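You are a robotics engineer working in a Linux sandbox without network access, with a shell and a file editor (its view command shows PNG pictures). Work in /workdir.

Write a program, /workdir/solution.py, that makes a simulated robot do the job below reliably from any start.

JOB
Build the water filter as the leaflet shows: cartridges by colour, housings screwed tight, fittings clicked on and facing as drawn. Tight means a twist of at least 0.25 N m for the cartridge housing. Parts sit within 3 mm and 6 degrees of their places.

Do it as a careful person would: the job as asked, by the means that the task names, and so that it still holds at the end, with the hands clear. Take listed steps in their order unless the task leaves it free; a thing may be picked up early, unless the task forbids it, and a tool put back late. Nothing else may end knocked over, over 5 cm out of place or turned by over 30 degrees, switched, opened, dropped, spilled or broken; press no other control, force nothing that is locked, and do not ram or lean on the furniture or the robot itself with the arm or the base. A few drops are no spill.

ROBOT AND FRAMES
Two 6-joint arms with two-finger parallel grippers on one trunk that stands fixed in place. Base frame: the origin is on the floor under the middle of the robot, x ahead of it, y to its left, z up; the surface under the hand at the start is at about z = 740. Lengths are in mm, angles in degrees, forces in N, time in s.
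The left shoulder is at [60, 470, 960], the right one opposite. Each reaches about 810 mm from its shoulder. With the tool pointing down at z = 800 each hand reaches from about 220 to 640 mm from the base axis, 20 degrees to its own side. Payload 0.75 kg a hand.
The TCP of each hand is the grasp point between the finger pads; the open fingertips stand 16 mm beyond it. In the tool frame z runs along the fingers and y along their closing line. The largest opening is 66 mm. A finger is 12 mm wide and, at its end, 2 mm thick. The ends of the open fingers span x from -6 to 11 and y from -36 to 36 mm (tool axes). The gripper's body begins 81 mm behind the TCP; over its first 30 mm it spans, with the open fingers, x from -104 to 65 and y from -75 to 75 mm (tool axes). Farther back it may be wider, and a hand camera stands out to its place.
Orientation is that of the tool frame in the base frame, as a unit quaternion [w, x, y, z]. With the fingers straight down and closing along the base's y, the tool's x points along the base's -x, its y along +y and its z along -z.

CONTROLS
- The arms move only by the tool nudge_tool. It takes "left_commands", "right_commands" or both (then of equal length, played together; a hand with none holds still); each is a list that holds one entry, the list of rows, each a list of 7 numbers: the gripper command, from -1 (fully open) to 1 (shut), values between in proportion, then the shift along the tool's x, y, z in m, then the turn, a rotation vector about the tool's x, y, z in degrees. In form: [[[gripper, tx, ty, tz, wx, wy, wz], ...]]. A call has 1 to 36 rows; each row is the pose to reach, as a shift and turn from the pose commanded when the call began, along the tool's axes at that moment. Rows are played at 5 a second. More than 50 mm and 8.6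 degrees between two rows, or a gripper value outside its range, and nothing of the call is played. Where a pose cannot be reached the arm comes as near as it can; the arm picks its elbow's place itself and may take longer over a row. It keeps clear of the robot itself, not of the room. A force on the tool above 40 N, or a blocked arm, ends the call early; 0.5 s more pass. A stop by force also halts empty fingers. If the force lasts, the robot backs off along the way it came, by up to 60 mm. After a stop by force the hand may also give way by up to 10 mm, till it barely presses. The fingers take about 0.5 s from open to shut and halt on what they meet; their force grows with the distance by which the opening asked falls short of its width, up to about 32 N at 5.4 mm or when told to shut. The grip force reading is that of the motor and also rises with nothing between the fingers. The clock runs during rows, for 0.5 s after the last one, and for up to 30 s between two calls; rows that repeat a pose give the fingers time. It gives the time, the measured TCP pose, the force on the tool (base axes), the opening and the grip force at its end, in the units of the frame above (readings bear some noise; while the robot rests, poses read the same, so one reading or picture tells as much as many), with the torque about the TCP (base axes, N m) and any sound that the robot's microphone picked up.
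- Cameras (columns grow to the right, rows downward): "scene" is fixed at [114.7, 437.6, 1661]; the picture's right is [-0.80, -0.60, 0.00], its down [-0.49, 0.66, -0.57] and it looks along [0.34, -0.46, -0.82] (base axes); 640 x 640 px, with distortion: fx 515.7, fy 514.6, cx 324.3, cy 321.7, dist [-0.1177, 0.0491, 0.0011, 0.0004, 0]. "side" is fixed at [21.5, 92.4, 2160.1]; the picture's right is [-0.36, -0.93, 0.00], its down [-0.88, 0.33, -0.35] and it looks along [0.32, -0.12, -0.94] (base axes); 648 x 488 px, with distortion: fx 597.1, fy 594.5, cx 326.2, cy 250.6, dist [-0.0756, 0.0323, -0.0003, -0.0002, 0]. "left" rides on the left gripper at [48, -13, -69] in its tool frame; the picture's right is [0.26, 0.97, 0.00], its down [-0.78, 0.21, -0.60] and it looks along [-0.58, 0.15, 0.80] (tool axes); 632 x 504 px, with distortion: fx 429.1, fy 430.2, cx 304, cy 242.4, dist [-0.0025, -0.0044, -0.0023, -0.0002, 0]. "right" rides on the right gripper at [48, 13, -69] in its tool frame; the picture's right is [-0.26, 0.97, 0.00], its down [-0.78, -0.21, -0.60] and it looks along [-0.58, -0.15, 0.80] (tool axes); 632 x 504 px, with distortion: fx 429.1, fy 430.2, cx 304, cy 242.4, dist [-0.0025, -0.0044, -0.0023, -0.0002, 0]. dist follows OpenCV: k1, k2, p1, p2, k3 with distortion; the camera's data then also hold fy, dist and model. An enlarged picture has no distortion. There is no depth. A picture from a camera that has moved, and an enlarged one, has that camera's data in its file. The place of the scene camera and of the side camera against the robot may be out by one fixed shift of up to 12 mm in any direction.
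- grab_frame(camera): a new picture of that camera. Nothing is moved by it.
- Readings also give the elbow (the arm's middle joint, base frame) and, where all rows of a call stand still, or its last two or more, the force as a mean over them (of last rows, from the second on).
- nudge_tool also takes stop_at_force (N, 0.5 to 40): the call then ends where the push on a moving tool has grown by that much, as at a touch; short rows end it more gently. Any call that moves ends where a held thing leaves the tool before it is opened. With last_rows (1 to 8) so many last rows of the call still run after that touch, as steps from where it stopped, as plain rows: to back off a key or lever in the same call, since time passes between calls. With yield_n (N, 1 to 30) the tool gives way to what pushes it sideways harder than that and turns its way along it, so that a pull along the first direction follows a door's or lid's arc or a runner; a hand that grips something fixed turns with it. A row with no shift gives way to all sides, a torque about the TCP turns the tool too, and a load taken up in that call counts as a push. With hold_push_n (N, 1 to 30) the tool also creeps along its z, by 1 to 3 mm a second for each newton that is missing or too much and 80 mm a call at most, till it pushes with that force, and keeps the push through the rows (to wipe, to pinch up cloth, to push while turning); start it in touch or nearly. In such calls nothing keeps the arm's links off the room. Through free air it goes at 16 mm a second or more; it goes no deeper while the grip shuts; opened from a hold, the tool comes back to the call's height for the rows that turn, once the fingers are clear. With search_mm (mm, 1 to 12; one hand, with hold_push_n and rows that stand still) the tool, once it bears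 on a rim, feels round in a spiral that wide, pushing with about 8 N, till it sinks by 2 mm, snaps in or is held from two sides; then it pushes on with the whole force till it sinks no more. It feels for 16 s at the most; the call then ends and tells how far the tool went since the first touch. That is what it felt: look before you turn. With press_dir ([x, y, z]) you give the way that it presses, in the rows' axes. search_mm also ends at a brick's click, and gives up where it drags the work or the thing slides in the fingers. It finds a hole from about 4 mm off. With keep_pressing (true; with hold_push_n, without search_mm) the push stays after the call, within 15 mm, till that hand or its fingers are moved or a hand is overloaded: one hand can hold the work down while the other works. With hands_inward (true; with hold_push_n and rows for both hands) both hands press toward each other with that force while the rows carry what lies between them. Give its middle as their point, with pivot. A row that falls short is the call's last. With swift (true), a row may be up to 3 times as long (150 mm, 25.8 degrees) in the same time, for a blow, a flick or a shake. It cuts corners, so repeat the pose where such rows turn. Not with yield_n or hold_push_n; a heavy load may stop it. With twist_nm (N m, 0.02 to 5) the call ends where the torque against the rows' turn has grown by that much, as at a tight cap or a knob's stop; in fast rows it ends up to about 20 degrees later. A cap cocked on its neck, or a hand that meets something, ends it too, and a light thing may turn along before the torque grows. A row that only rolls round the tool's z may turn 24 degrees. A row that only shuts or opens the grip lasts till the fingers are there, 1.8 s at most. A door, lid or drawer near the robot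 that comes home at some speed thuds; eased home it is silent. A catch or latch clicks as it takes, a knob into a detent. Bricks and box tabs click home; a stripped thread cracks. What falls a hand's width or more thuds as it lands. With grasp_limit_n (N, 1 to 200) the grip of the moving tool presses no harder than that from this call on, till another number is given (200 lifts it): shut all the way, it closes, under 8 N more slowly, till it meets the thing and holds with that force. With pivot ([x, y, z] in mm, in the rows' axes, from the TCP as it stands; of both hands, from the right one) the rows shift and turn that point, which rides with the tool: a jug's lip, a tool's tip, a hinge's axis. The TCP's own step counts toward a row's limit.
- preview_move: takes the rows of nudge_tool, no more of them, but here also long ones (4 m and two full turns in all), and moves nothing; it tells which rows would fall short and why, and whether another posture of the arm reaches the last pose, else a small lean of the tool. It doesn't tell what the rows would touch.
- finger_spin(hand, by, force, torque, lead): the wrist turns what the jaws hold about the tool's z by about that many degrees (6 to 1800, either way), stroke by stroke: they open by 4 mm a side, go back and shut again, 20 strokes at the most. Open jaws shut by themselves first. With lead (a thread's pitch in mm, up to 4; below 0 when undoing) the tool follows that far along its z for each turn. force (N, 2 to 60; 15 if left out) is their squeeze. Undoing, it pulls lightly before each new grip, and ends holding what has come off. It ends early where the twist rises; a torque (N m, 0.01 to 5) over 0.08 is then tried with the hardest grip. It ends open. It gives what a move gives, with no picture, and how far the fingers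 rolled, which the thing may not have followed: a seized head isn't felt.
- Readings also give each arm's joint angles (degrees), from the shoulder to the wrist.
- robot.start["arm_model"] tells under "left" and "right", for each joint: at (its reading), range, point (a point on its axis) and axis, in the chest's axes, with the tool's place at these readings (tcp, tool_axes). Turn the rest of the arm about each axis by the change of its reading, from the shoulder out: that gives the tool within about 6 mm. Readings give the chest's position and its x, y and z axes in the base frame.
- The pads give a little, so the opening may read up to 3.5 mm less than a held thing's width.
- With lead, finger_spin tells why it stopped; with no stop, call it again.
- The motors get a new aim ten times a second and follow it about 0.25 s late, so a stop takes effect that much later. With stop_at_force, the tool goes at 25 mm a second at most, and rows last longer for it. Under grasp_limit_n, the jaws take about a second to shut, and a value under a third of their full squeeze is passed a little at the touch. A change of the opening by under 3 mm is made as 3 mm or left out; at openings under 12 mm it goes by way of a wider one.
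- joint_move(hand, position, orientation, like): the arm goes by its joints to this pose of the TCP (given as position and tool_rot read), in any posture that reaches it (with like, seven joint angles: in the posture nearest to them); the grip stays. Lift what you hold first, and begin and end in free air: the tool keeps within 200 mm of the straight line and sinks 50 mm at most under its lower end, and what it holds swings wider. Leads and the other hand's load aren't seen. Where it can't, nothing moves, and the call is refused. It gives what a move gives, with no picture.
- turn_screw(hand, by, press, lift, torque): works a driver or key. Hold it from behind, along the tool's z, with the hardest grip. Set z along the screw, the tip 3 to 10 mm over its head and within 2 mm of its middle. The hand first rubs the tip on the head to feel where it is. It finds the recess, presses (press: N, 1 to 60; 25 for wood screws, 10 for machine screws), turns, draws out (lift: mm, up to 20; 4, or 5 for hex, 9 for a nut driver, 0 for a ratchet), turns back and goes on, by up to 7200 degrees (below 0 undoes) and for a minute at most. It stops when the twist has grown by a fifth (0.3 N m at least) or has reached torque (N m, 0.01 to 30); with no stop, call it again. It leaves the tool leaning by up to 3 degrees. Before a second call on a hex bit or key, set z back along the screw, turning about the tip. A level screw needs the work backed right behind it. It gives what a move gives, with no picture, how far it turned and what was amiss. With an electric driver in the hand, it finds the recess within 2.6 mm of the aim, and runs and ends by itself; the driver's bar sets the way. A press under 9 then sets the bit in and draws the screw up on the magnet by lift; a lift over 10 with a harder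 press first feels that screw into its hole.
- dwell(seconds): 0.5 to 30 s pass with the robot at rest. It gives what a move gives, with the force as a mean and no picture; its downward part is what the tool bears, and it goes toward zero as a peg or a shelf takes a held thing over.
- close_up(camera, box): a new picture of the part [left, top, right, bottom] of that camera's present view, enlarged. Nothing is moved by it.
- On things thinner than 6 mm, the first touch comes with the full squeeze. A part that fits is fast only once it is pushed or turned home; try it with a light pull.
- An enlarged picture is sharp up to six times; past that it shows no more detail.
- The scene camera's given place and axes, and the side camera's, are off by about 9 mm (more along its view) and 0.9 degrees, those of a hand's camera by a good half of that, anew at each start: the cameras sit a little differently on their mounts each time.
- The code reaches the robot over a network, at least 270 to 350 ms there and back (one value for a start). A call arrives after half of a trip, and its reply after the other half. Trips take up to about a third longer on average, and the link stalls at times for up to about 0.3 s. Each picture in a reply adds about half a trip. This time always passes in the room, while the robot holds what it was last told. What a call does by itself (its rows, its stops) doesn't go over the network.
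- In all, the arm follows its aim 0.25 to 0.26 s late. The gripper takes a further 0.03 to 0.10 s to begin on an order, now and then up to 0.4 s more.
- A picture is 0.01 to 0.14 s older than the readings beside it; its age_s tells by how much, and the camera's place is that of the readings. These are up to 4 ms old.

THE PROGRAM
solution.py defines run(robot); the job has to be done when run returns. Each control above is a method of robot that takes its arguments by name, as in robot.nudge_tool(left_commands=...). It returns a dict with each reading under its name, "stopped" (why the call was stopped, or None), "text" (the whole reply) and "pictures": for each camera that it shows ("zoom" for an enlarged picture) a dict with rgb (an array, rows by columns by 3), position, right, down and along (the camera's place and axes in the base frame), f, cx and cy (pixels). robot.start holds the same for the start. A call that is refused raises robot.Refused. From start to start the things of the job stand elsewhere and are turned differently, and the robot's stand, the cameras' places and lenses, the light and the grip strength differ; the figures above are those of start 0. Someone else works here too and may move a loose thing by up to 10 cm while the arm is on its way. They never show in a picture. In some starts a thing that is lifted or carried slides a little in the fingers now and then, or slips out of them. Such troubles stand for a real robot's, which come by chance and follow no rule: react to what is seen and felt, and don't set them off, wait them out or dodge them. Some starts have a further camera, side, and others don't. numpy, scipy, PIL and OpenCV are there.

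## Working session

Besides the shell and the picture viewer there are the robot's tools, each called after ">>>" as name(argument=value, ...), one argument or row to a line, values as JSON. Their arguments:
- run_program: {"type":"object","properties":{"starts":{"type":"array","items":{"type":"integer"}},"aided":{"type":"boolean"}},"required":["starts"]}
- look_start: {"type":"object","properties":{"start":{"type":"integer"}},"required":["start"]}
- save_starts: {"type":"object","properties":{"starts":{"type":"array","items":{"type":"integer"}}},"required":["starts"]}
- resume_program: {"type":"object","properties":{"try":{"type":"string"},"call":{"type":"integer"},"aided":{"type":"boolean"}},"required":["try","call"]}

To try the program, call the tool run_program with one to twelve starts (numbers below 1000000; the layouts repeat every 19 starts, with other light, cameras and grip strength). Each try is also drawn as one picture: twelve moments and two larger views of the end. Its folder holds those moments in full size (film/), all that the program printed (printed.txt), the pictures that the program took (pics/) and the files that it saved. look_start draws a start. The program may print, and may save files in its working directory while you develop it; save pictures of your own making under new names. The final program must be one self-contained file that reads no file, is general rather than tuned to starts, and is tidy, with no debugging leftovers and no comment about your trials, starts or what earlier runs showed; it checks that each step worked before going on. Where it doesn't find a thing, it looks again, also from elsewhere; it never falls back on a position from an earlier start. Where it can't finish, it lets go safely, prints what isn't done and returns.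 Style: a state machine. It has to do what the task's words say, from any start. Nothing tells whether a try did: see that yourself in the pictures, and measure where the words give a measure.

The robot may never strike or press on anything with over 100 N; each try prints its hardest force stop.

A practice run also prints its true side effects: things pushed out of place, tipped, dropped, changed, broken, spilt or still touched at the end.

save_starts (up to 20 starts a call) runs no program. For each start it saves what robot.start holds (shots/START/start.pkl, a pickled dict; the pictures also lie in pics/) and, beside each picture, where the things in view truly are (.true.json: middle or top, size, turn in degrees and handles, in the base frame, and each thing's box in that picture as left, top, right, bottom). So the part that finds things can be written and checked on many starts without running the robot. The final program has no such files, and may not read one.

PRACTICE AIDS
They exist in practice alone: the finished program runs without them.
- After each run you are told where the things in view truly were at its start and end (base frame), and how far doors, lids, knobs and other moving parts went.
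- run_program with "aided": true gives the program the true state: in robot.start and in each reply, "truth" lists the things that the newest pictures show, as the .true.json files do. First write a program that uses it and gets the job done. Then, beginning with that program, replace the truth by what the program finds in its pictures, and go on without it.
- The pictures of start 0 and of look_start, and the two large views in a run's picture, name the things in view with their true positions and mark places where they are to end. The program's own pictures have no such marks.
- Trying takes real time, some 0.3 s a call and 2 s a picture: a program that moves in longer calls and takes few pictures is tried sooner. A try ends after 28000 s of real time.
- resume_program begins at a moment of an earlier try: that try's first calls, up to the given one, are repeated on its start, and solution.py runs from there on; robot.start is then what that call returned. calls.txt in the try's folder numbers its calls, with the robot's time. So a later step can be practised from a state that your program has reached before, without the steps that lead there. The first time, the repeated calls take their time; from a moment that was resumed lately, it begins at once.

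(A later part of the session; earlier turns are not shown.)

```bash
cd /workdir; cat src/f_arm.py src/g_calibration.py
```

```text
# ---------------------------------------------------------------- the arms

ERROR_SPREAD = np.array([2.0] * 6 + [4.0] * 3 + [0.5] * 3 + [4.0] * 3 + [0.3] * 3)
JOINT_STIFFNESS = np.array([43, 265, 227, 78, 37, 10.4])
RUN_UP = np.array([0.2, 0.6, 0.7, 0.4, 0.5, 0.4])
TOUCH = 10.0


class Mishap(Exception):
    """Something did not go as planned."""


def slack(hand, q):
    """Middle and half width of the band in which each joint rests beside its aim."""
    T, elbow, wrist, axes = chain(hand, q)
    reach = (np.array([elbow, wrist, T[:3, 3]]) - SHOULDER[hand])[:, :2] @ unit((wrist - SHOULDER[hand])[:2])
    shoulder = max(reach @ [1.1e-3, 1.55e-3, 1.0e-3], 0.4)
    forearm = (reach - reach[0]) @ [0, 1.55e-3, 1.0e-3]
    roll, pitch = axes[3:5] @ np.cross(Z, T[:3, 2])
    middle = np.array([0, 0.15 + 0.93 * shoulder, 0.36 * forearm, 0.44 * roll, 0.06 + 0.24 * pitch, 0])
    return middle, np.array([0.15, 0.3 + 0.61 * shoulder, 0.45, 0.12, 0.2, 0.13])


def stride(hand, a, b, pace):
    """How many rows a move of the joints takes, at so many mm to the row."""
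    T = forward(hand, np.linspace(a, b, 9))
    steps = difference(T[:-1], T[1:]) * 8
    return max(norm(steps[:, :3]).max() / pace, norm(steps[:, 3:]).max() / 7.5, abs(b - a).max() / 9)


class Arm:
    """One arm: its readings, the errors of these readings, and moves that allow for its friction."""

    def __init__(self, rig, hand):
        self.rig, self.hand = rig, hand
        self.errors = np.zeros(18)
        self.grip = -1.0
        self.read(rig.robot.start)
        self.aim, self.doubt = self.q, 1.0
        view = View(rig.robot.start["pictures"][hand])
        self.mount, self.wood = inverse(forward(hand, self.q)) @ view.pose, view.wood

    def read(self, reply):
        """Takes the joint angles, sharpened by the finer reading of the pose."""
        w, x, y, z = reply[self.hand + "_tool_rot"]
        T = pose(reply[self.hand + "_position"], Rotation.from_quat([x, y, z, w]).as_matrix())
        q = np.delete(np.array(reply[self.hand + "_joint angles"], float), 2)
        weight = np.array([20, 20, 20, 12, 12, 12.0])
        J = jacobian(self.hand, q) * weight[:, None]
        miss = difference(forward(self.hand, q), T) * weight
        self.q = q + np.linalg.solve(J.T @ J + 900 * np.eye(6), J.T @ miss)
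        self.width = reply[self.hand + "_grip_width"]
        self.force = np.array(reply[self.hand + "_contact_force"])
        self.torque = np.array(reply[self.hand + "_ft_torque"])

    def stand(self, errors):
        return moved(np.eye(4), errors[12:], SHOULDER[self.hand])

    def tool_at(self, q, errors=None):
        errors = self.errors if errors is None else errors
        return self.stand(errors) @ forward(self.hand, q + errors[:6])

    def lens(self, errors=None):
        """The pose of the hand's camera in the tool frame."""
        return moved(self.mount, (self.errors if errors is None else errors)[6:12], self.mount[:3, 3])

    def camera_at(self, q):
        return self.tool_at(q) @ self.lens()

    def joints(self, T):
        """The joint readings at which the tool truly has these poses."""
        return joints_for(self.hand, inverse(self.stand(self.errors)) @ T) - self.errors[:6]

    def nearest(self, T, q):
        """The joint readings for a tool pose; beyond the arm's range, those near q that bring the fingertips there."""
        exact = self.joints(T)
        if ((exact > JOINT_LIMITS[:, 0]) & (exact < JOINT_LIMITS[:, 1])).all():
            return exact
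        return least_squares(lambda q: difference(self.tool_at(q), T, TIP) * [1, 1, 1, 0.4, 0.4, 0.4],
                             np.clip(q, *JOINT_RANGE.T), bounds=JOINT_LIMITS.T, max_nfev=30).x

    @property
    def tool(self):
        return self.tool_at(self.q)

    @property
    def shape(self):
        return hand_shape(self.hand, round(self.width))

    @property
    def screens(self):
        """The hand and the links, as things that may hide others."""
        joints = [SHOULDER[self.hand], *chain(self.hand, self.q)[1:3]]
        links = [Cylinder(pose(a, align(Z, unit(b - a))), 40, -20, norm(b - a) + 20) for a, b in zip(joints, joints[1:])]
        return [(self.shape, self.tool), (Shape(solids=links).finish(), np.eye(4))]

    def look(self):
        """A picture from the hand's camera."""
        view = View(self.rig.call("grab_frame", camera=self.hand)["pictures"][self.hand], self.wood)
        view.arm, view.q, view.pose = self, self.q, self.camera_at(self.q)
        view.screens = [(fingers_shape(round(self.width)), self.tool)]
        return view

    def send(self, aims, **options):
        """Plays joint aims as rows; a stop on the way is a mishap."""
        for first in range(0, len(aims), 36):
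            part = np.array(aims[first:first + 36])
            steps = inverse(forward(self.hand, self.aim)) @ forward(self.hand, part)
            rows = np.c_[np.full(len(part), self.grip), steps[:, :3, 3] / 1000, rot_vector(steps)]
            reply = self.rig.call("nudge_tool", **{self.hand + "_commands": [rows.tolist()]}, **options)
            self.aim = part[-1]
            if reply["stopped"] or "out of reach" in reply["text"]:
                self.aim, self.doubt = self.q - slack(self.hand, self.q)[0], 8.0
                raise Mishap(reply["stopped"] or "the arm fell short")

    def follow(self, path, pace=35.0, push=None, free=True, **options):
        """Goes through joint readings, each aim set past the friction; push is a force on top of that."""
        if not (joint_margin(np.array(path)) > -4).all():
            raise Mishap("a pose is out of reach")
        middle, half = slack(self.hand, self.q)
        side = np.clip((self.aim + middle - self.q) / half, -1, 1)
        aims, last = [self.aim], self.q

        def head_for(q):
            middle, half = slack(self.hand, q)
            aim = q - middle + half * side
            if push is not None:
                aim += push @ jacobian(self.hand, q)[:3] / 1000 / np.radians(np.radians(JOINT_STIFFNESS))
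            count = max(stride(self.hand, aims[-1], aim, 42 if push is None else 14), stride(self.hand, last, q, pace))
            aims.extend(np.linspace(aims[-1], aim, int(count) + 2)[1:])

        for index, q in enumerate(path):
            moving = abs(q - last) > 0.05
            side = np.where(moving, np.sign(q - last), side)
            if index == 0:
                head_for(last)
            head_for(q)
            last = q
        self.doubt += 0.08 + min(abs(last - self.q).max() / 40, 1)
        self.send(aims[1:] + aims[-1:], **options)
        if free and push is None:
            middle, half = slack(self.hand, self.q)
            found = (self.aim + middle - self.q) / half
            self.doubt /= 1 + self.doubt
            self.aim = self.aim + self.doubt * half * (np.where(moving, side, np.clip(found, -1, 1)) - found)

    def line(self, T, step=8.0):
        """Joint readings along the straight way to a tool pose."""
        start, path = self.tool, [self.q]
        way = difference(start, T)
        for share in np.linspace(0, 1, int(max(norm(way[:3]) / step, norm(way[3:]) / 5)) + 2)[1:]:
            path.append(self.nearest(moved(start, way * share, start[:3, 3]), path[-1]))
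        return path[1:]

    def glide(self, T, step=8.0, **options):
        self.follow(self.line(T, step), **options)

    def settle(self, T, point=TIP, within=(0.9, 1.5), way=-Z, tries=4):
        """Brings a point of the tool within (level, height) of a pose. Each try takes the same run-up,
        so that every joint ends on a known side of its friction."""
        goal = self.nearest(T, self.q)
        run_up = self.nearest(shifted(T, -5 * way), goal) - goal
        run_up = np.where(run_up < 0, -1, 1) * np.maximum(abs(run_up), RUN_UP)
        for count in range(tries + 4):
            miss = difference(self.tool, T, point)
            if norm(miss[:2]) < within[0] and abs(miss[2]) < within[1] and norm(miss[3:]) < 0.9:
                return
            if count >= tries and norm(miss[:3]) < 3.5:
                return
            self.follow([*self.line(self.tool_at(goal + run_up)), goal])
            if count and self.force[2] > TOUCH:
                break
        if norm(difference(self.tool, T, point)[:3]) > 6:
            raise Mishap("the hand is held up")

    def relax(self):
        """Takes the aim back to where friction alone holds the joints."""
        middle, half = slack(self.hand, self.q)
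        aim = self.q - middle + np.clip(self.aim + middle - self.q, -half, half) / 2
        self.send(np.linspace(self.aim, aim, int(stride(self.hand, self.aim, aim, 42)) + 2)[1:])

    def seek(self):
        """Lets the robot feel round for a hole under the load. Only a stop tells where that leaves the aim,
        so a seek in vain is followed by a light touch."""
        down = -forward(self.hand, self.aim)[2, :3]
        with suppress(Mishap):
            self.send([self.aim] * 6, hold_push_n=6, search_mm=4, press_dir=down.tolist())
            self.send([joints_for(self.hand, shifted(forward(self.hand, self.aim), -Z * depth)) for depth in (3, 6, 9)],
                      stop_at_force=0.5)
            self.aim, self.doubt = self.q, 8.0

    def jaws(self, width, limit=200.0, rows=3):
        self.grip = float(np.clip(1 - 2 * width / OPEN, -1, 1))
        self.send([self.aim] * rows, grasp_limit_n=limit)


class Rig:
    """The robot, with both arms kept up to date by every reply."""

    def __init__(self, robot):
        self.robot, self.clicked = robot, False
        self.arms = {hand: Arm(self, hand) for hand in HANDS}
        self.scene = View(robot.start["pictures"]["scene"])

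    def call(self, control, **arguments):
        try:
            reply = getattr(self.robot, control)(**arguments)
        except self.robot.Refused as refusal:
            raise Mishap(f"a call was refused: {refusal}") from refusal
        self.clicked |= bool(re.search("heard.*(snap|click)", reply["text"]))
        for arm in self.arms.values():
            if arm.hand + "_position" in reply:
                arm.read(reply)
        return reply

    def overlook(self, point, radius):
        """An enlarged picture from the scene camera of what lies round a point."""
        scene = self.scene
        half = scene.size * np.clip(radius * scene.scale(point) / scene.size.min(), 1 / 12, 0.45)
        middle = np.clip(scene.pixels(point), half, scene.size - half)
        box = np.r_[middle - half, middle + half].round().astype(int).tolist()
        view = View(self.call("close_up", camera="scene", box=box)["pictures"]["zoom"], scene.wood)
        view.pose, view.far = scene.pose, True
        view.screens = [screen for arm in self.arms.values() for screen in arm.screens]
        return view


# ---------------------------------------------------------------- calibration

def viewpoints(arm, target, distances, tilts):
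    """Joint readings at which the hand's camera sees a point just beyond the fingertips."""
    lens = arm.lens()
    sight = lens[:3, :3] @ unit([0, -0.25, 1])
    tilt, azimuth, roll, distance = (a.ravel() for a in np.meshgrid(
        tilts, np.arange(0, 360, 30), np.arange(0, 360, 30), distances))
    R = about(2, azimuth) @ about(1, 180 - tilt) @ about(2, roll) @ align(sight, Z)
    q = arm.joints(pose(target - R @ lens[:3, 3] - (R @ sight) * distance[:, None], R))
    return q[joint_margin(q) > 6]


def solve_errors(arms, sights, base):
    """Fits the errors of the arms and the base's place to sights: {view: (base as seen, weight)}."""
    groups = []
    for hand in HANDS:
        views = [view for view in sights if view.arm is arms[hand]]
        if views:
            groups.append((arms[hand], views, np.array([view.q for view in views]),
                           *map(np.array, zip(*(sights[view] for view in views)))))

    def placed(x):
        return moved(base, np.r_[x[-3:-1], 0, 0, 0, x[-1]], base[:3, 3])

    def residuals(x):
        errors = dict(zip(HANDS, x[:36].reshape(2, 18)))
        rows = [x[:36] / np.tile(ERROR_SPREAD, 2), x[36:] / 30]
        for arm, _, q, seen, weight in groups:
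            cameras = arm.tool_at(q, errors[arm.hand]) @ arm.lens(errors[arm.hand])
            rows.append((weight @ difference(cameras @ seen, placed(x), SHAPES["base"].centre)[..., None]).ravel())
        return np.concatenate(rows)

    start = np.r_[arms["left"].errors, arms["right"].errors, 0, 0, 0]
    result = least_squares(residuals, start, loss="soft_l1", f_scale=2.5, max_nfev=12)
    for hand, errors in zip(HANDS, result.x[:36].reshape(2, 18)):
        arms[hand].errors = errors
    views = [view for group in groups for view in group[1]]
    return placed(result.x), dict(zip(views, norm(result.fun[39:].reshape(-1, 6))))


def sight_base(view, base, reach):
    """The base as one view shows it and the weight of that sight, or None."""
    shape = SHAPES["base"]
    view.pose = view.arm.camera_at(view.q)
    starts = [T for _, T in search([view], shape, base, reach, np.arange(-8, 9, 2))] if reach else [base]
    fit = best(fit_pose([view], shape, T, np.full(6, 0.02), reach=8) for T in starts)
    fit = fit_pose([view], shape, fit.pose, np.full(6, 0.001))
    if fit.quality < 0.62 or fit.seen < 0.25:
        return None
    spread = np.linalg.inv(fit.information + 1e-4 * np.eye(6)) + np.diag([0.25] * 3 + [0.08] * 3) ** 2
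    return inverse(view.pose) @ fit.pose, np.linalg.cholesky(np.linalg.inv(spread)).T


def spot_base(views):
    """The rough pose of the base, from the first view that shows it clearly, or None."""
    shape, fits = SHAPES["base"], []
    for view in views:
        for score, T in Overhead([view]).candidates("base", 0, 3):
            if score > 0.2:
                fit = fit_pose([view], shape, search([view], shape, T, 15, range(-6, 7, 2))[0][1], np.full(6, 0.02), reach=8)
                if fit.seen > 0.6 and fit.quality > 0.6:
                    fits.append(fit)
        if any(fit.quality > 0.76 for fit in fits):
            break
    return levelled(best(fits).pose, TABLE) if fits else None


def calibrate(arms, views, base):
    """Finds the errors of the arms from their views of the base; returns its pose and the good views."""
    shown = {view: len(Outline(view, SHAPES["base"], base)) for view in views}
    sights = {}
    for view in sorted(views, key=shown.get, reverse=True):
        known = sum(other.arm is view.arm for other in sights)
        sight = shown[view] > 100 and sight_base(view, base, 70 if known < 3 else 25)
        if sight:
            sights[view] = sight
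            base, _ = solve_errors(arms, sights, base)
    for limit in (12, 7):
        sights = {view: sight for view in views if (sight := sight_base(view, base, 0))}
        if not sights:
            break
        base, misses = solve_errors(arms, sights, base)
        sights = {view: sight for view, sight in sights.items() if misses[view] < limit}
        base, _ = solve_errors(arms, sights, base)
    for view in views:
        view.pose = view.arm.camera_at(view.q)
        view.screens = [(view.screens[0][0], view.arm.tool_at(view.q))]
    return base, list(sights)


def calibrate_scene(rig, base, others):
    """Finds from the base where the scene camera truly is; tells whether that has worked."""
    shape, stiffness = SHAPES["base"], np.array([0.004] * 3 + [1.2] * 3)
    view = rig.overlook(apply(base, shape.centre), 230)
    view.far = False
    fit = best(fit_pose([view], shape, T, stiffness, reach=8, anchor=base)
               for _, T in search([view], shape, base, 70, (-2, 0, 2)))
    others = [(other, fit.pose @ inverse(base) @ T) for other, T in others]
    fit = fit_pose([view], shape, fit.pose, stiffness, others, anchor=base)
    if fit.quality > 0.45:
        rig.scene.pose = base @ inverse(fit.pose) @ view.pose
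    return fit.quality > 0.45
```

```bash
cd /workdir; cat src/h_world.py src/i_planner.py
```

```text
# ---------------------------------------------------------------- what is where

KIT = ["base", "leaflet", "rack", "seal", "housing", "plug", "cap", "gauge", "strainer", "resin", "carbon",
       "sediment", "elbow", "faucet", "stand", "collar"]
FIXTURES = {"base", "leaflet", "rack", "stand"}
FLOORS = {"seal": (0, 24), "faucet": (0, 7)}
STANDING = np.array([0.01, 0.01, 2, 8, 8, 0.01])
PINNED = np.array([0.5, 0.5, 0.3, 0.15, 0.15, 0.01])
LYING = np.array([0.01, 0.01, 0.1, 0.03, 0.03, 0.01])


def judge(views, kind, T, others, reach=0.0, turns=(0,)):
    """Fits a resting thing in the views that show it best; its quality is the mean of their own fits.
    One view does not tell the height and the tilt of the faucet's thin tube."""
    shape = SHAPES[kind]
    stiffness = STANDING if (len(views) == 1 if kind == "faucet" else abs(T[2, 2]) > 0.99) else LYING
    centre = apply(T, shape.centre)
    views = [view for view in views if view.inside(view.pixels(centre), -shape.size * view.scale(centre) / 2)]
    outlines = [Outline(view, shape, T, others) for view in views]
    worth = [len(o) ** 2 / o.whole * np.sqrt(o.view.scale(centre)) for o in outlines]
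    views = [views[i] for i in np.argsort(worth)[::-1][:4] if worth[i] > 0.3 * max(worth)]
    if views and reach:
        T = search(views, shape, T, reach, (0,) if kind in ROUND and abs(T[2, 2]) > 0.99 else turns, others, 1)[0][1]
    fit = fit_pose(views, shape, T, stiffness, others, reach=6, rounds=5)
    if fit.quality > 0.15:
        fit = fit_pose(views, shape, fit.pose, stiffness, others, anchor=T, rounds=4)
        fits = [fit_pose([view], shape, fit.pose, np.full(6, 0.3), others, reach=3, rounds=3) for view in views]
        fit.seen = sum(own.seen for own in fits)
        fit.quality = sum(own.quality * own.seen for own in fits) / (fit.seen + 0.1)
    return fit


def credit(kind, fit):
    """The quality of a fit, but less for a round thing that would not come to rest like that by itself."""
    tilts = angle(np.array([fit.pose, *RESTS[kind]])[:, :3, 2], Z)
    return fit.quality - 0.01 * min(*abs(tilts[1:] - tilts[0]), 15) * (kind in ROUND)


def tipped(views, kind, T, others, tilt, floor, rolls=()):
    """The best fit of a thing that is tipped or rolled from a pose, because one side of it rests on something."""
    shape = SHAPES[kind]
    poses = [moved(T, np.r_[0, 0, 0, axis * tilt], apply(T, shape.centre)) for axis in round_z(*range(0, 360, 60))]
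    poses += [T @ pose(R=about(2, roll)) for roll in rolls]
    return best(judge(views, kind, shape.lowered(P, floor), others, tilt / 2) for P in poses)


def rocked(views, kind, fit, others):
    """A poor fit of a lying thing tried again with the thing tipped a little."""
    if fit.pose[2, 2] > 0.9 or not 0.35 < fit.quality < 0.75:
        return fit
    other = tipped(views, kind, fit.pose, others, 9, TABLE)
    return other if credit(kind, other) > credit(kind, fit) + 0.03 else fit


def resting_near(views, kind, point, others):
    """The best fit of a thing that rests in any way near a point of a level top."""
    return best(judge(views, kind, shifted(rest, point), others, 25, range(0, 360, 10)) for rest in RESTS[kind])


def colouring(views, shape, T, others):
    """How well a shape at a pose has its colours."""
    marks = np.concatenate([view.shows(shape, T, others) for view in views])
    return marks.sum() / (len(marks) + 1)


def facing(views, shape, place, others):
    """The fit of a thing that stands on a pin, where it may have turned any way and may lean a little."""
    poses = place @ pose(R=about(2, np.arange(0, 360, 5))) @ np.array([np.eye(4), LEANING])[:, None]
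    scores = np.array([[search(views, shape, T, 2.5, (0,), others, 1)[0][0] for T in row] for row in poses])
    peaks = scores * (scores >= np.roll(scores, 1, 1)) * (scores >= np.roll(scores, -1, 1))
    fits = []
    for T in poses.reshape(-1, 4, 4)[np.argsort(-peaks, None)[:6]]:
        T = fit_pose(views, shape, T, PINNED, others, reach=6, pivot=Z * 7).pose
        own = [fit_pose([view], shape, T, PINNED, others, reach=3, rounds=5, pivot=Z * 7) for view in views]
        sure = np.array([fit.quality ** 2 / (np.linalg.inv(fit.information + np.diag(PINNED))[5, 5] + 0.3) for fit in own])
        turn = sure @ [difference(T, fit.pose)[5] for fit in own] / (sure.sum() + 1e-6)
        seen = sum(fit.seen for fit in own)
        fits.append(Fit(turned(T, turn), sum(fit.quality * fit.seen for fit in own) / (seen + 0.1), seen))
    return max(fits, key=lambda fit: (fit.quality - 0.35) * fit.seen / len(views) + 0.3 * colouring(views, shape, fit.pose, others))


class Thing:
    """A thing of the kit; it has no pose while it is lost or held, and a seat once it is mounted."""

    def __init__(self, kind):
        self.kind, self.shape = kind, SHAPES[kind]
        self.pose = self.seat = None
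        self.travel = 0.0

    @property
    def centre(self):
        return apply(self.pose, self.shape.centre)


class World:
    """The things on the table, as far as they are known."""

    def __init__(self):
        self.things = [Thing(kind) for kind in KIT for _ in range(COUNTS.get(kind, 1))]
        self.base = self.things[0]
        self.inland = None

    @property
    def surveyed(self):
        return self.inland is not None

    def of(self, kind):
        return [thing for thing in self.things if thing.kind == kind]

    def known(self, *but):
        return [thing for thing in self.things if thing.pose is not None and thing not in but]

    def loose(self, *but):
        return [thing for thing in self.known(*but) if not thing.seat and thing.kind not in FIXTURES]

    def missing(self):
        return {thing for thing in self.things if thing.pose is None}

    def others(self, *but):
        return [(thing.shape, thing.pose) for thing in self.known(*but)]

    def move_base(self, T):
        self.base.pose = levelled(T, TABLE)
        for thing in self.known():
            if thing.seat:
                thing.pose = thing.seat.pose(self.base.pose)

    def overlaps(self, shape, T):
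        points = apply(T, shape.marks[::3, :3])
        return any((other.distance(apply(inverse(P), points)) < -1).mean() > 0.12 for other, P in self.others()
                   if norm(apply(P, other.centre) - apply(T, shape.centre)) < other.size + shape.size)

    def covers(self, thing):
        """The loose things that lie on a thing."""
        points = apply(thing.pose, thing.shape.cloud)
        return [other for other in self.loose(thing) if other.centre[2] > thing.centre[2] - 6
                and other.shape.hides(apply(inverse(other.pose), points),
                                      apply(inverse(other.pose), thing.centre + Z * 1e5), 0).any()]

    def locate_base(self, views):
        """Follows the base if it has been pushed."""
        fit = judge(views, "base", self.base.pose, self.others(self.base), 12, range(-4, 5, 2))
        if fit.seen > 0.3:
            base = fit.pose if fit.quality > 0.5 else spot_base(views)
            if base is not None and norm(difference(self.base.pose, base) * [1, 1, 0, 0, 0, 3]) > 1.5:
                self.move_base(base)

    def locate_stand(self, views):
        """Follows the faucet's stand likewise; if it is not near its place, it is lost."""
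        stand = self.of("stand")[0]
        if stand.pose is not None:
            fit = judge(views, "stand", stand.pose, self.others(stand), 15)
            if fit.seen > 0.7:
                stand.pose = levelled(fit.pose, TABLE) if fit.quality > 0.4 else None

    def review(self, views):
        """Brings all things up to date; one that is not in its place is lost."""
        self.locate_base(views)
        self.locate_stand(views)
        for thing in self.loose():
            fit = judge(views, thing.kind, thing.pose, self.others(thing))
            if fit.seen > 0.7:
                thing.pose = fit.pose if fit.quality > 0.45 else None

    def find(self, views, anywhere=False, least=0.48):
        """Looks over the table for things that have no pose; with anywhere, also on the base and the rack."""
        overhead = Overhead(views)
        if not self.surveyed:
            self.inland = overhead.table(self.base.pose[:3, 3])
        explained = set(self.of("rack") + [self.base] * anywhere)
        for kind in KIT * 2:
            wanted = [thing for thing in self.of(kind) if thing.pose is None]
            if wanted:
                for thing in set(self.known()) - explained:
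                    overhead.explain(thing.shape, thing.pose)
                    explained.add(thing)
                for fit in self.sightings(overhead, kind, len(wanted), anywhere):
                    if wanted and fit.quality > least and not self.overlaps(SHAPES[kind], fit.pose):
                        thing = wanted.pop()
                        thing.pose = rocked(views, kind, fit, self.others()).pose
                        if kind == "faucet" and thing.pose[2, 2] > 0.9:
                            thing.travel = STAND_PIN

    def sightings(self, overhead, kind, count, anywhere):
        """Fits of a kind of thing at its likeliest places, best first."""
        free = PLACES[..., 0] > self.base.pose[0, 3] + 100 if kind == "leaflet" else self.inland > 20
        floors = [(TABLE + height, free) for height in FLOORS.get(kind, (0,))]
        for host, height in ((self.base, DECK), (self.of("rack")[0], 16)):
            if anywhere and kind not in FIXTURES and host.pose is not None:
                level = np.dstack([PLACES, np.full(free.shape, TABLE + 8)])
                floors.append((TABLE + height, host.shape.distance(apply(inverse(host.pose), level)) < 0))
        rests = [1, 2] if kind == "faucet" else range(len(RESTS[kind]))
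        reach, more = 18 if kind in ("faucet", "stand") else 5, 9 if kind == "faucet" else 5
        guesses = [guess for rest in rests for floor, where in floors
                   for guess in overhead.candidates(kind, rest, more + count, where, floor)]
        guesses = [(score, T) for score, T in guesses if score > 0.15 and not self.overlaps(SHAPES[kind], T)]
        guesses.sort(key=lambda guess: -guess[0])
        stand = self.of("stand")[0].pose
        if kind == "faucet" and stand is not None:
            guesses[1:1] = [(0.5, stand @ ON_STAND @ pose(R=about(2, turn)) @ LEANING) for turn in range(0, 360, 20)]
        fits = [(score, judge(overhead.views, kind, T, self.others(), reach, range(-15, 16, 5)))
                for score, T in guesses[:5 * more] if score > 0.4 * guesses[0][0]]
        for tilt, rolls in ((22, () if kind in ROUND else (-80, 80)), (48, ())):
            if anywhere and kind not in FIXTURES and sum(fit.quality > 0.7 for _, fit in fits) < count:
                raised = [(*guess, floor) for rest in rests for floor, where in floors
                          for guess in overhead.candidates(kind, rest, 1 + count, where, floor + SHAPES[kind].size / 3)]
                leaning = [(score, tipped(overhead.views, kind, T, self.others(), tilt, floor, rolls))
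                           for score, T, floor in sorted(raised, key=lambda guess: -guess[0])[:3 + count] if score > 0.15]
                fits += [(score, fit) for score, fit in leaning if fit.quality > 0.62 and fit.seen > 1]
        fits.sort(key=lambda pair: -credit(kind, pair[1]) - 0.3 * pair[0] - 0.08 * (pair[1].pose[2, 2] > 0.99))
        return [fit for _, fit in fits]


class Terrain:
    """Height maps of the things and the robot's deck, widened by four margins; beside the table may be walls."""

    def __init__(self, world, *but, more=()):
        height = np.full(np.multiply(PLACES.shape[:2], 2), 0 if world.surveyed else 130, np.float32)
        for shape, T in [*world.others(*but), *more]:
            points = apply(T, shape.cloud)
            rows, columns = cells(np.array([points.min(0) - 2, points.max(0) + 4]), 2)
            patch = height[slice(*rows), slice(*columns)]
            if patch.size:
                places = (np.moveaxis(np.indices(patch.shape), 0, -1) + [rows[0], columns[0]]) * CELL / 2 + CORNER
                places = np.c_[places.reshape(-1, 2), np.full(patch.size, TABLE)]
                into = inverse(T)
                top = shape.crossing(apply(into, places), apply(into, places.mean(0) + Z * 1e5), 0) * 1e5
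                np.maximum(patch, top.reshape(patch.shape), out=patch, casting="unsafe")
        along = world.inland[60:120].any(0) if world.surveyed else abs(PLACES[0, :, 1]) < 640
        beside = cv2.dilate(np.uint8(along)[None], np.ones((1, 19)))[0] == 0
        beside[[0, -1]] = True
        height[np.repeat(PLACES[:, 0, 0] < 188, 2)] = 110
        height[:, np.repeat(beside, 2)] = 900
        self.maps = TABLE + np.array([cv2.dilate(height, cv2.getStructuringElement(cv2.MORPH_ELLIPSE, (size, size)))
                                      for size in (3, 5, 11, 21)])
        self.room = cv2.distanceTransform(np.uint8(height == 0), cv2.DIST_L2, 5) * CELL / 2

    def gap(self, points, margin):
        """How far points are above the map of a margin."""
        return points[..., 2] - self.maps[(margin, *cells(points, 2))]


# ---------------------------------------------------------------- planning

BACK = 45.0
BULGES = np.array([[-104, 0, -120], [68, 0, -85], [0, 76, -85], [0, -76, -85]])


# Where a thing may be gripped: point, closing lines, width, depth on the pads, cost.
SITES = {
    **{name: [((0, 0, 73), [Y], 36, 6, 0), ((0, 0, 46), [Y], 36, 6, 0.6)] for name in STATIONS},
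    "housing": [((0, 0, 100), [Y], 55, 6, 0), ((0, 0, 58), [Y], 50.5, 6, 0.3), ((0, 0, 58), [Y], 50.5, 12, 0.9),
                ((0, 0, 8), [Y], 55.4, 8, 0.7)],
    "seal": [((0, 24.8, 2.3), [Y], 6, 10.5, 0), ((0, 24.8, 2.3), [Y], 6, 13.5, 1.5)],
    "plug": [((0, 0, 15.5), [Y], 22.8, 12.5, 0), ((0, 0, 17), [Y], 22.8, 13, 0.5), ((0, 0, 12.5), [Y], 22.8, 12.5, 1)],
    "strainer": [((0, 0, 18), [Y], 19.6, 12.5, 0), ((0, 0, 19.5), [Y], 19.6, 13, 0.5), ((0, 0, 15.5), [Y], 19.6, 12.5, 1)],
    "cap": [((0, 0, 14), [Y], 29, 9, 0), ((0, 0, 19), [Y], 29, 13, 0.8)],
    "collar": [((0, 0, 5.5), [Y], 35.6, 12.5, 0), ((0, 0, 7), [Y], 35.6, 13, 0.5)],
    "gauge": [((0, 0, 45), [X], 42, 10.5, 0), ((0, 0, 47), [Y], 16.2, 8, 0), ((0, 0, 12), round_z(), 26, 11, 0.6),
              ((0, 0, 45), round_y(-50, -35, -18, 18, 35, 50), 42, 11.5, 0.5)],
    "elbow": [((0, 0, 29), round_z(75, 90, 105), 31, 8, 0), ((-8, 0, 33.8), [X], 47.3, 12.5, 0.8),
              ((0, 0, 13), round_z(), 31, 10, 0.4), ((0, 0, 22), [Z], 44, 10, 0.8)],
    "faucet": [((0, 0, 40), round_z(), 10.8, 11.5, 0), ((0, 0, 52), round_z(), 10.8, 11.5, 0.5),
               ((0, 0, 80), round_z(), 10.8, 12, 0.9), ((0, 0, 17), round_z(), 32, 9, 0),
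               ((33, 0, 124.8), [Z], 10.8, 12.5, 3)],
}
STOPOVER_RESTS = {"elbow": [0, 1, 2], "strainer": [0, 1, 2], "faucet": [1, 2], "seal": [0], "collar": [0]}


@lru_cache(None)
def hand_cloud(hand, opening):
    """Points on a hand, and for each the margin that it has to keep."""
    solids = hand_shape(hand, opening).solids
    points = np.vstack([solid.surface(7.0 if index < 2 else 18.0) for index, solid in enumerate(solids)])
    points = points[(points[:, 2] > -25) | (np.arange(len(points)) % 3 == 0) | (points[:, 2] < -74)]
    points = np.random.default_rng(0).permutation(points).astype(np.float32)
    return points, (points[:, 2] < -25).astype(int)


@lru_cache(None)
def grasps(kind):
    """Tool poses in the frame of a thing that the open hand can enter, with width, opening and cost."""
    found = []
    for point, lines, width, depth, cost in SITES[kind]:
        opening = min(round(width) + (8 if kind == "seal" else 12), OPEN)
        points = hand_shape("left", opening).cloud
        points = np.vstack([points[points[:, 2] > -130] - Z * back for back in (0, 12, 25)])
        shut = fingers_shape(round(width) + 4).cloud
        margin = np.where((shut[:, 2] < -12) & (kind == "elbow"), 3.5, 0.5)
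        for line, slant, flip in product(lines, range(-180, 180, 5 if kind in ROUND else 10), (0, 180)):
            R = align(Y, line) @ about(1, 180 + slant) @ about(2, flip)
            T = pose(point - R @ [TIP[0], 0, depth], R)
            if (SHAPES[kind].distance(apply(T, shut)) > margin).all() and SHAPES[kind].distance(apply(T, points)).min() > 2.5:
                found.append((T, width, opening, cost))
    return tuple(map(np.array, zip(*found)))


def clearance_cost(hand, tools, opening, terrain):
    """The cost of the hand's nearness to things at these poses; infinite where it would touch."""
    points, margins = hand_cloud(hand, opening)
    cost = np.zeros(len(tools))
    for part in (slice(0, 40), slice(40, None)):
        for index in np.array_split(np.flatnonzero(cost < np.inf), len(tools) // 600 + 1):
            at = apply(tools[index].astype(np.float32), points[part])
            for wider, (least, price) in enumerate((((-2.6, 3), np.inf), ((0.5, 7), 1.2), ((1.5, 14), 0.4))):
                near = (terrain.gap(at, margins[part] + wider) < np.take(least, margins[part])).any(1)
                cost[index[near]] = np.maximum(cost[index[near]], price)
                index, at = index[~near], at[~near]
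    return cost


def forearm_gap(hand, q, terrain):
    """How far the forearm stays above the things."""
    _, elbow, wrist, _ = chain(hand, q)
    return terrain.gap(np.linspace(wrist, elbow, 10)[1:7], 3).min(0) - 40


def posture_cost(arm, tools):
    """The cost of the arm's posture at these poses; infinite where it has none."""
    q = arm.joints(tools)
    lean = angle(tools[..., :3, 2], -Z)
    gaze = angle(tools[..., :3, :3] @ arm.mount[:3, 2], -Z)
    cost = ((lean / 50) ** 2 + (np.maximum(gaze - 60, 0) / 35) ** 2 + (tools[..., 2, 1] / 0.45) ** 2
            + (np.maximum(62 - q[..., 2], 0) / 20) ** 2
            + (np.maximum(28 - q[..., 4], 0) / 12) ** 2 + (np.maximum(12 - joint_margin(q), 0) / 8) ** 2)
    cramped = norm(apply(tools, BULGES) - SHOULDER[arm.hand]).min(-1) < 115
    return np.where((joint_margin(q) > 1.5) & (lean < 95) & ~cramped, cost, np.inf)


def tool_cost(arm, tools, opening, lift, terrain):
    """The cost of working at these poses, coming along the tool and leaving upward or the other way round."""
    cost = posture_cost(arm, tools)
    index = np.flatnonzero(cost < np.inf)
    behind = tools[index] @ pose(-Z * BACK)
    reached = np.minimum(joint_margin(arm.joints(behind)), joint_margin(arm.joints(shifted(tools[index], Z * lift))))
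    cost[index[(reached < 0.5) | (forearm_gap(arm.hand, arm.joints(tools[index]), terrain) < 0)]] = np.inf
    for back in (0, BACK):
        index = np.flatnonzero(cost < np.inf)
        cost[index] += clearance_cost(arm.hand, tools[index] @ pose(-Z * back), opening, terrain)
    return cost


class Places:
    """Places for a thing, each with the poses that are as good as one another there."""

    def __init__(self, poses, travel=0.0, host=None, cost=0.0):
        self.poses, self.travel, self.host, self.cost = np.array(poses), travel, host, cost

    def costs(self, arm, holds, openings, terrain):
        """The cost of each place, pose and hold."""
        cost = np.full((*self.poses.shape[:2], len(holds)), np.inf)
        tilts = (self.poses[0, :, None] @ holds)[..., 2, :3]
        level = ((abs(tilts[..., 1]) < 0.66) & (tilts[..., 2] < 0.1)).any(0)
        for opening in set(openings[level]):
            index = np.flatnonzero(level & (openings == opening))
            tools = self.poses[:, :, None] @ holds[index]
            cost[..., index] = tool_cost(arm, tools.reshape(-1, 4, 4), opening, self.travel + 25,
                                         terrain).reshape(tools.shape[:3])
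        return cost


def equivalents(kind, T, step=10):
    """The poses that look like T: a round thing may be turned about its axis."""
    if kind not in ROUND:
        return T[None]
    if abs(T[2, 2]) > 0.9:
        return T @ pose(R=about(2, np.arange(0, 360, step)))
    across = unit(np.cross(Z, T[:3, 2]))
    return pose(T[:3, 3], np.c_[np.cross(across, T[:3, 2]), across, T[:3, 2]] @ about(2, np.arange(-40, 41, 10)))


def stopovers(world, thing, terrain, away_from=None):
    """Places on the table, or on the stand, where a thing can wait."""
    kind, turns = thing.kind, pose(R=about(2, np.arange(0, 360, 30)))
    room = np.minimum(terrain.room[::2, ::2], world.inland - 25)
    room[(PLACES[..., 0] < 280) | (np.min([norm(PLACES - at[:2]) for at in SHOULDER.values()], 0) > 620)] = 0
    if away_from is not None:
        room[norm(PLACES - away_from[:2]) < 190] = 0
    spots = []
    while room.max() > 25 and len(spots) < 70:
        spots.append(PLACES[np.unravel_index(room.argmax(), room.shape)])
        room[norm(PLACES - spots[-1]) < 35 + 0.1 * abs(spots[-1][1])] = 0
    spots = pose(np.c_[np.reshape(spots, (-1, 2)), np.full(len(spots), TABLE)])
    found = []
    for index in STOPOVER_RESTS.get(kind, [0, 1]):
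        poses = shifted(spots[:, None] @ turns @ RESTS[kind][index], Z * 3 * (kind == "seal"))
        points = apply(poses, thing.shape.cloud[::3])
        free = (terrain.room[cells(points, 2)] > 12).all(-1) & (world.inland[cells(points)] > 30).all(-1)
        if kind in ROUND and index == 0:
            poses = np.array([equivalents(kind, T, 20) for T in poses[free.all(1), 0]])
        else:
            poses = poses[free][:, None]
        if len(poses):
            inland = world.inland[cells(apply(poses[:, 0], thing.shape.centre))]
            found.append(Places(poses, cost=0.5 * (index > 0) + np.maximum(1 - inland / 160, 0) * 2))
    stand = world.of("stand")[0]
    if kind == "faucet" and stand.pose is not None:
        found.append(Places((levelled(stand.pose, TABLE) @ ON_STAND @ turns)[:, None], STAND_PIN, stand, 1.5))
    return found


class Transfer:
    """One move of a thing: the arm, the hold, the pose it is taken at, and where it goes."""

    def __init__(self, arm, hold, width, opening, source, places, poses, cost):
        self.arm, self.hold, self.width, self.opening = arm, hold, width, opening
        self.source, self.places, self.poses, self.cost = source, places, poses, cost


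def refuge(arm, world, thing, hold, width, opening):
    """The transfer that puts a held thing down where that is easiest, or None."""
    terrain, options = Terrain(world), []
    for places in stopovers(world, thing, terrain):
        for rise in (0, 8):
            cost = Places(shifted(places.poses, Z * rise), places.travel).costs(arm, hold[None], np.array([opening]), terrain)
            cost = cost.min((1, 2)) + places.cost + rise
            options.append((cost.min(), places, shifted(places.poses[cost.argmin()], Z * rise)))
    cost, places, poses = min(options, key=lambda option: option[0], default=(np.inf, None, None))
    return Transfer(arm, hold, width, opening, None, places, poses, cost) if cost < np.inf else None


def pick_cost(arms, thing, terrain):
    """The cost of taking a thing with each of its equivalent poses, each arm and each hold. A housing is
    heavy enough to swing down in fingers that hold it by one end."""
    holds, _, openings, _ = grasps(thing.kind)
    source = Places([equivalents(thing.kind, thing.pose)], thing.travel)
    lever = norm(apply(thing.pose @ holds, TIP / 2)[:, :2] - thing.centre[:2]) * (thing.kind == "housing")
    return np.stack([source.costs(arm, holds, openings, terrain)[0] for arm in arms], 1) + (lever / 27) ** 2


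def plan(arms, world, thing, goal, terrain, ahead=None, away_from=None):
    """The first transfer of the cheapest chain that brings a thing to the goal, or None. Given the
    terrain that lies ahead, the thing is only brought to where it can wait for that time."""
    holds, widths, openings, own = grasps(thing.kind)

    def step(places):
        costs = [places.costs(arm, holds, openings, ahead or terrain).min(1) for arm in arms]
        return np.stack(costs, 1) + np.reshape(places.cost, (-1, 1, 1)) + own

    first = pick_cost(arms, thing, terrain)
    if first.min() == np.inf:
        return None
    stops, onward = [goal], step(goal)
    if ahead or (first.min(0) + onward).min() > 4.5:
        stops += stopovers(world, thing, ahead or terrain, away_from)
        steps = np.concatenate([onward, *map(step, stops[1:])])
        rest = np.r_[0, np.full(len(steps) - 1, np.inf)]
        for _ in range(3):
            rest = np.minimum(rest, 3 + (steps + (steps + rest[:, None, None]).min(0)).min((1, 2)))
        rest[0] = np.inf if ahead else 0
        onward = steps + rest[:, None, None]
    total = first.min(0) + onward
    if total.min() == np.inf:
        return None
    place, hand, hold = np.unravel_index(total.argmin(), total.shape)
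    places, poses = [(places, poses) for places in stops for poses in places.poses][place]
    source = equivalents(thing.kind, thing.pose)[first[:, hand, hold].argmin()]
    return Transfer(arms[hand], holds[hold], widths[hold], openings[hold], source, places, poses, total.min())
```

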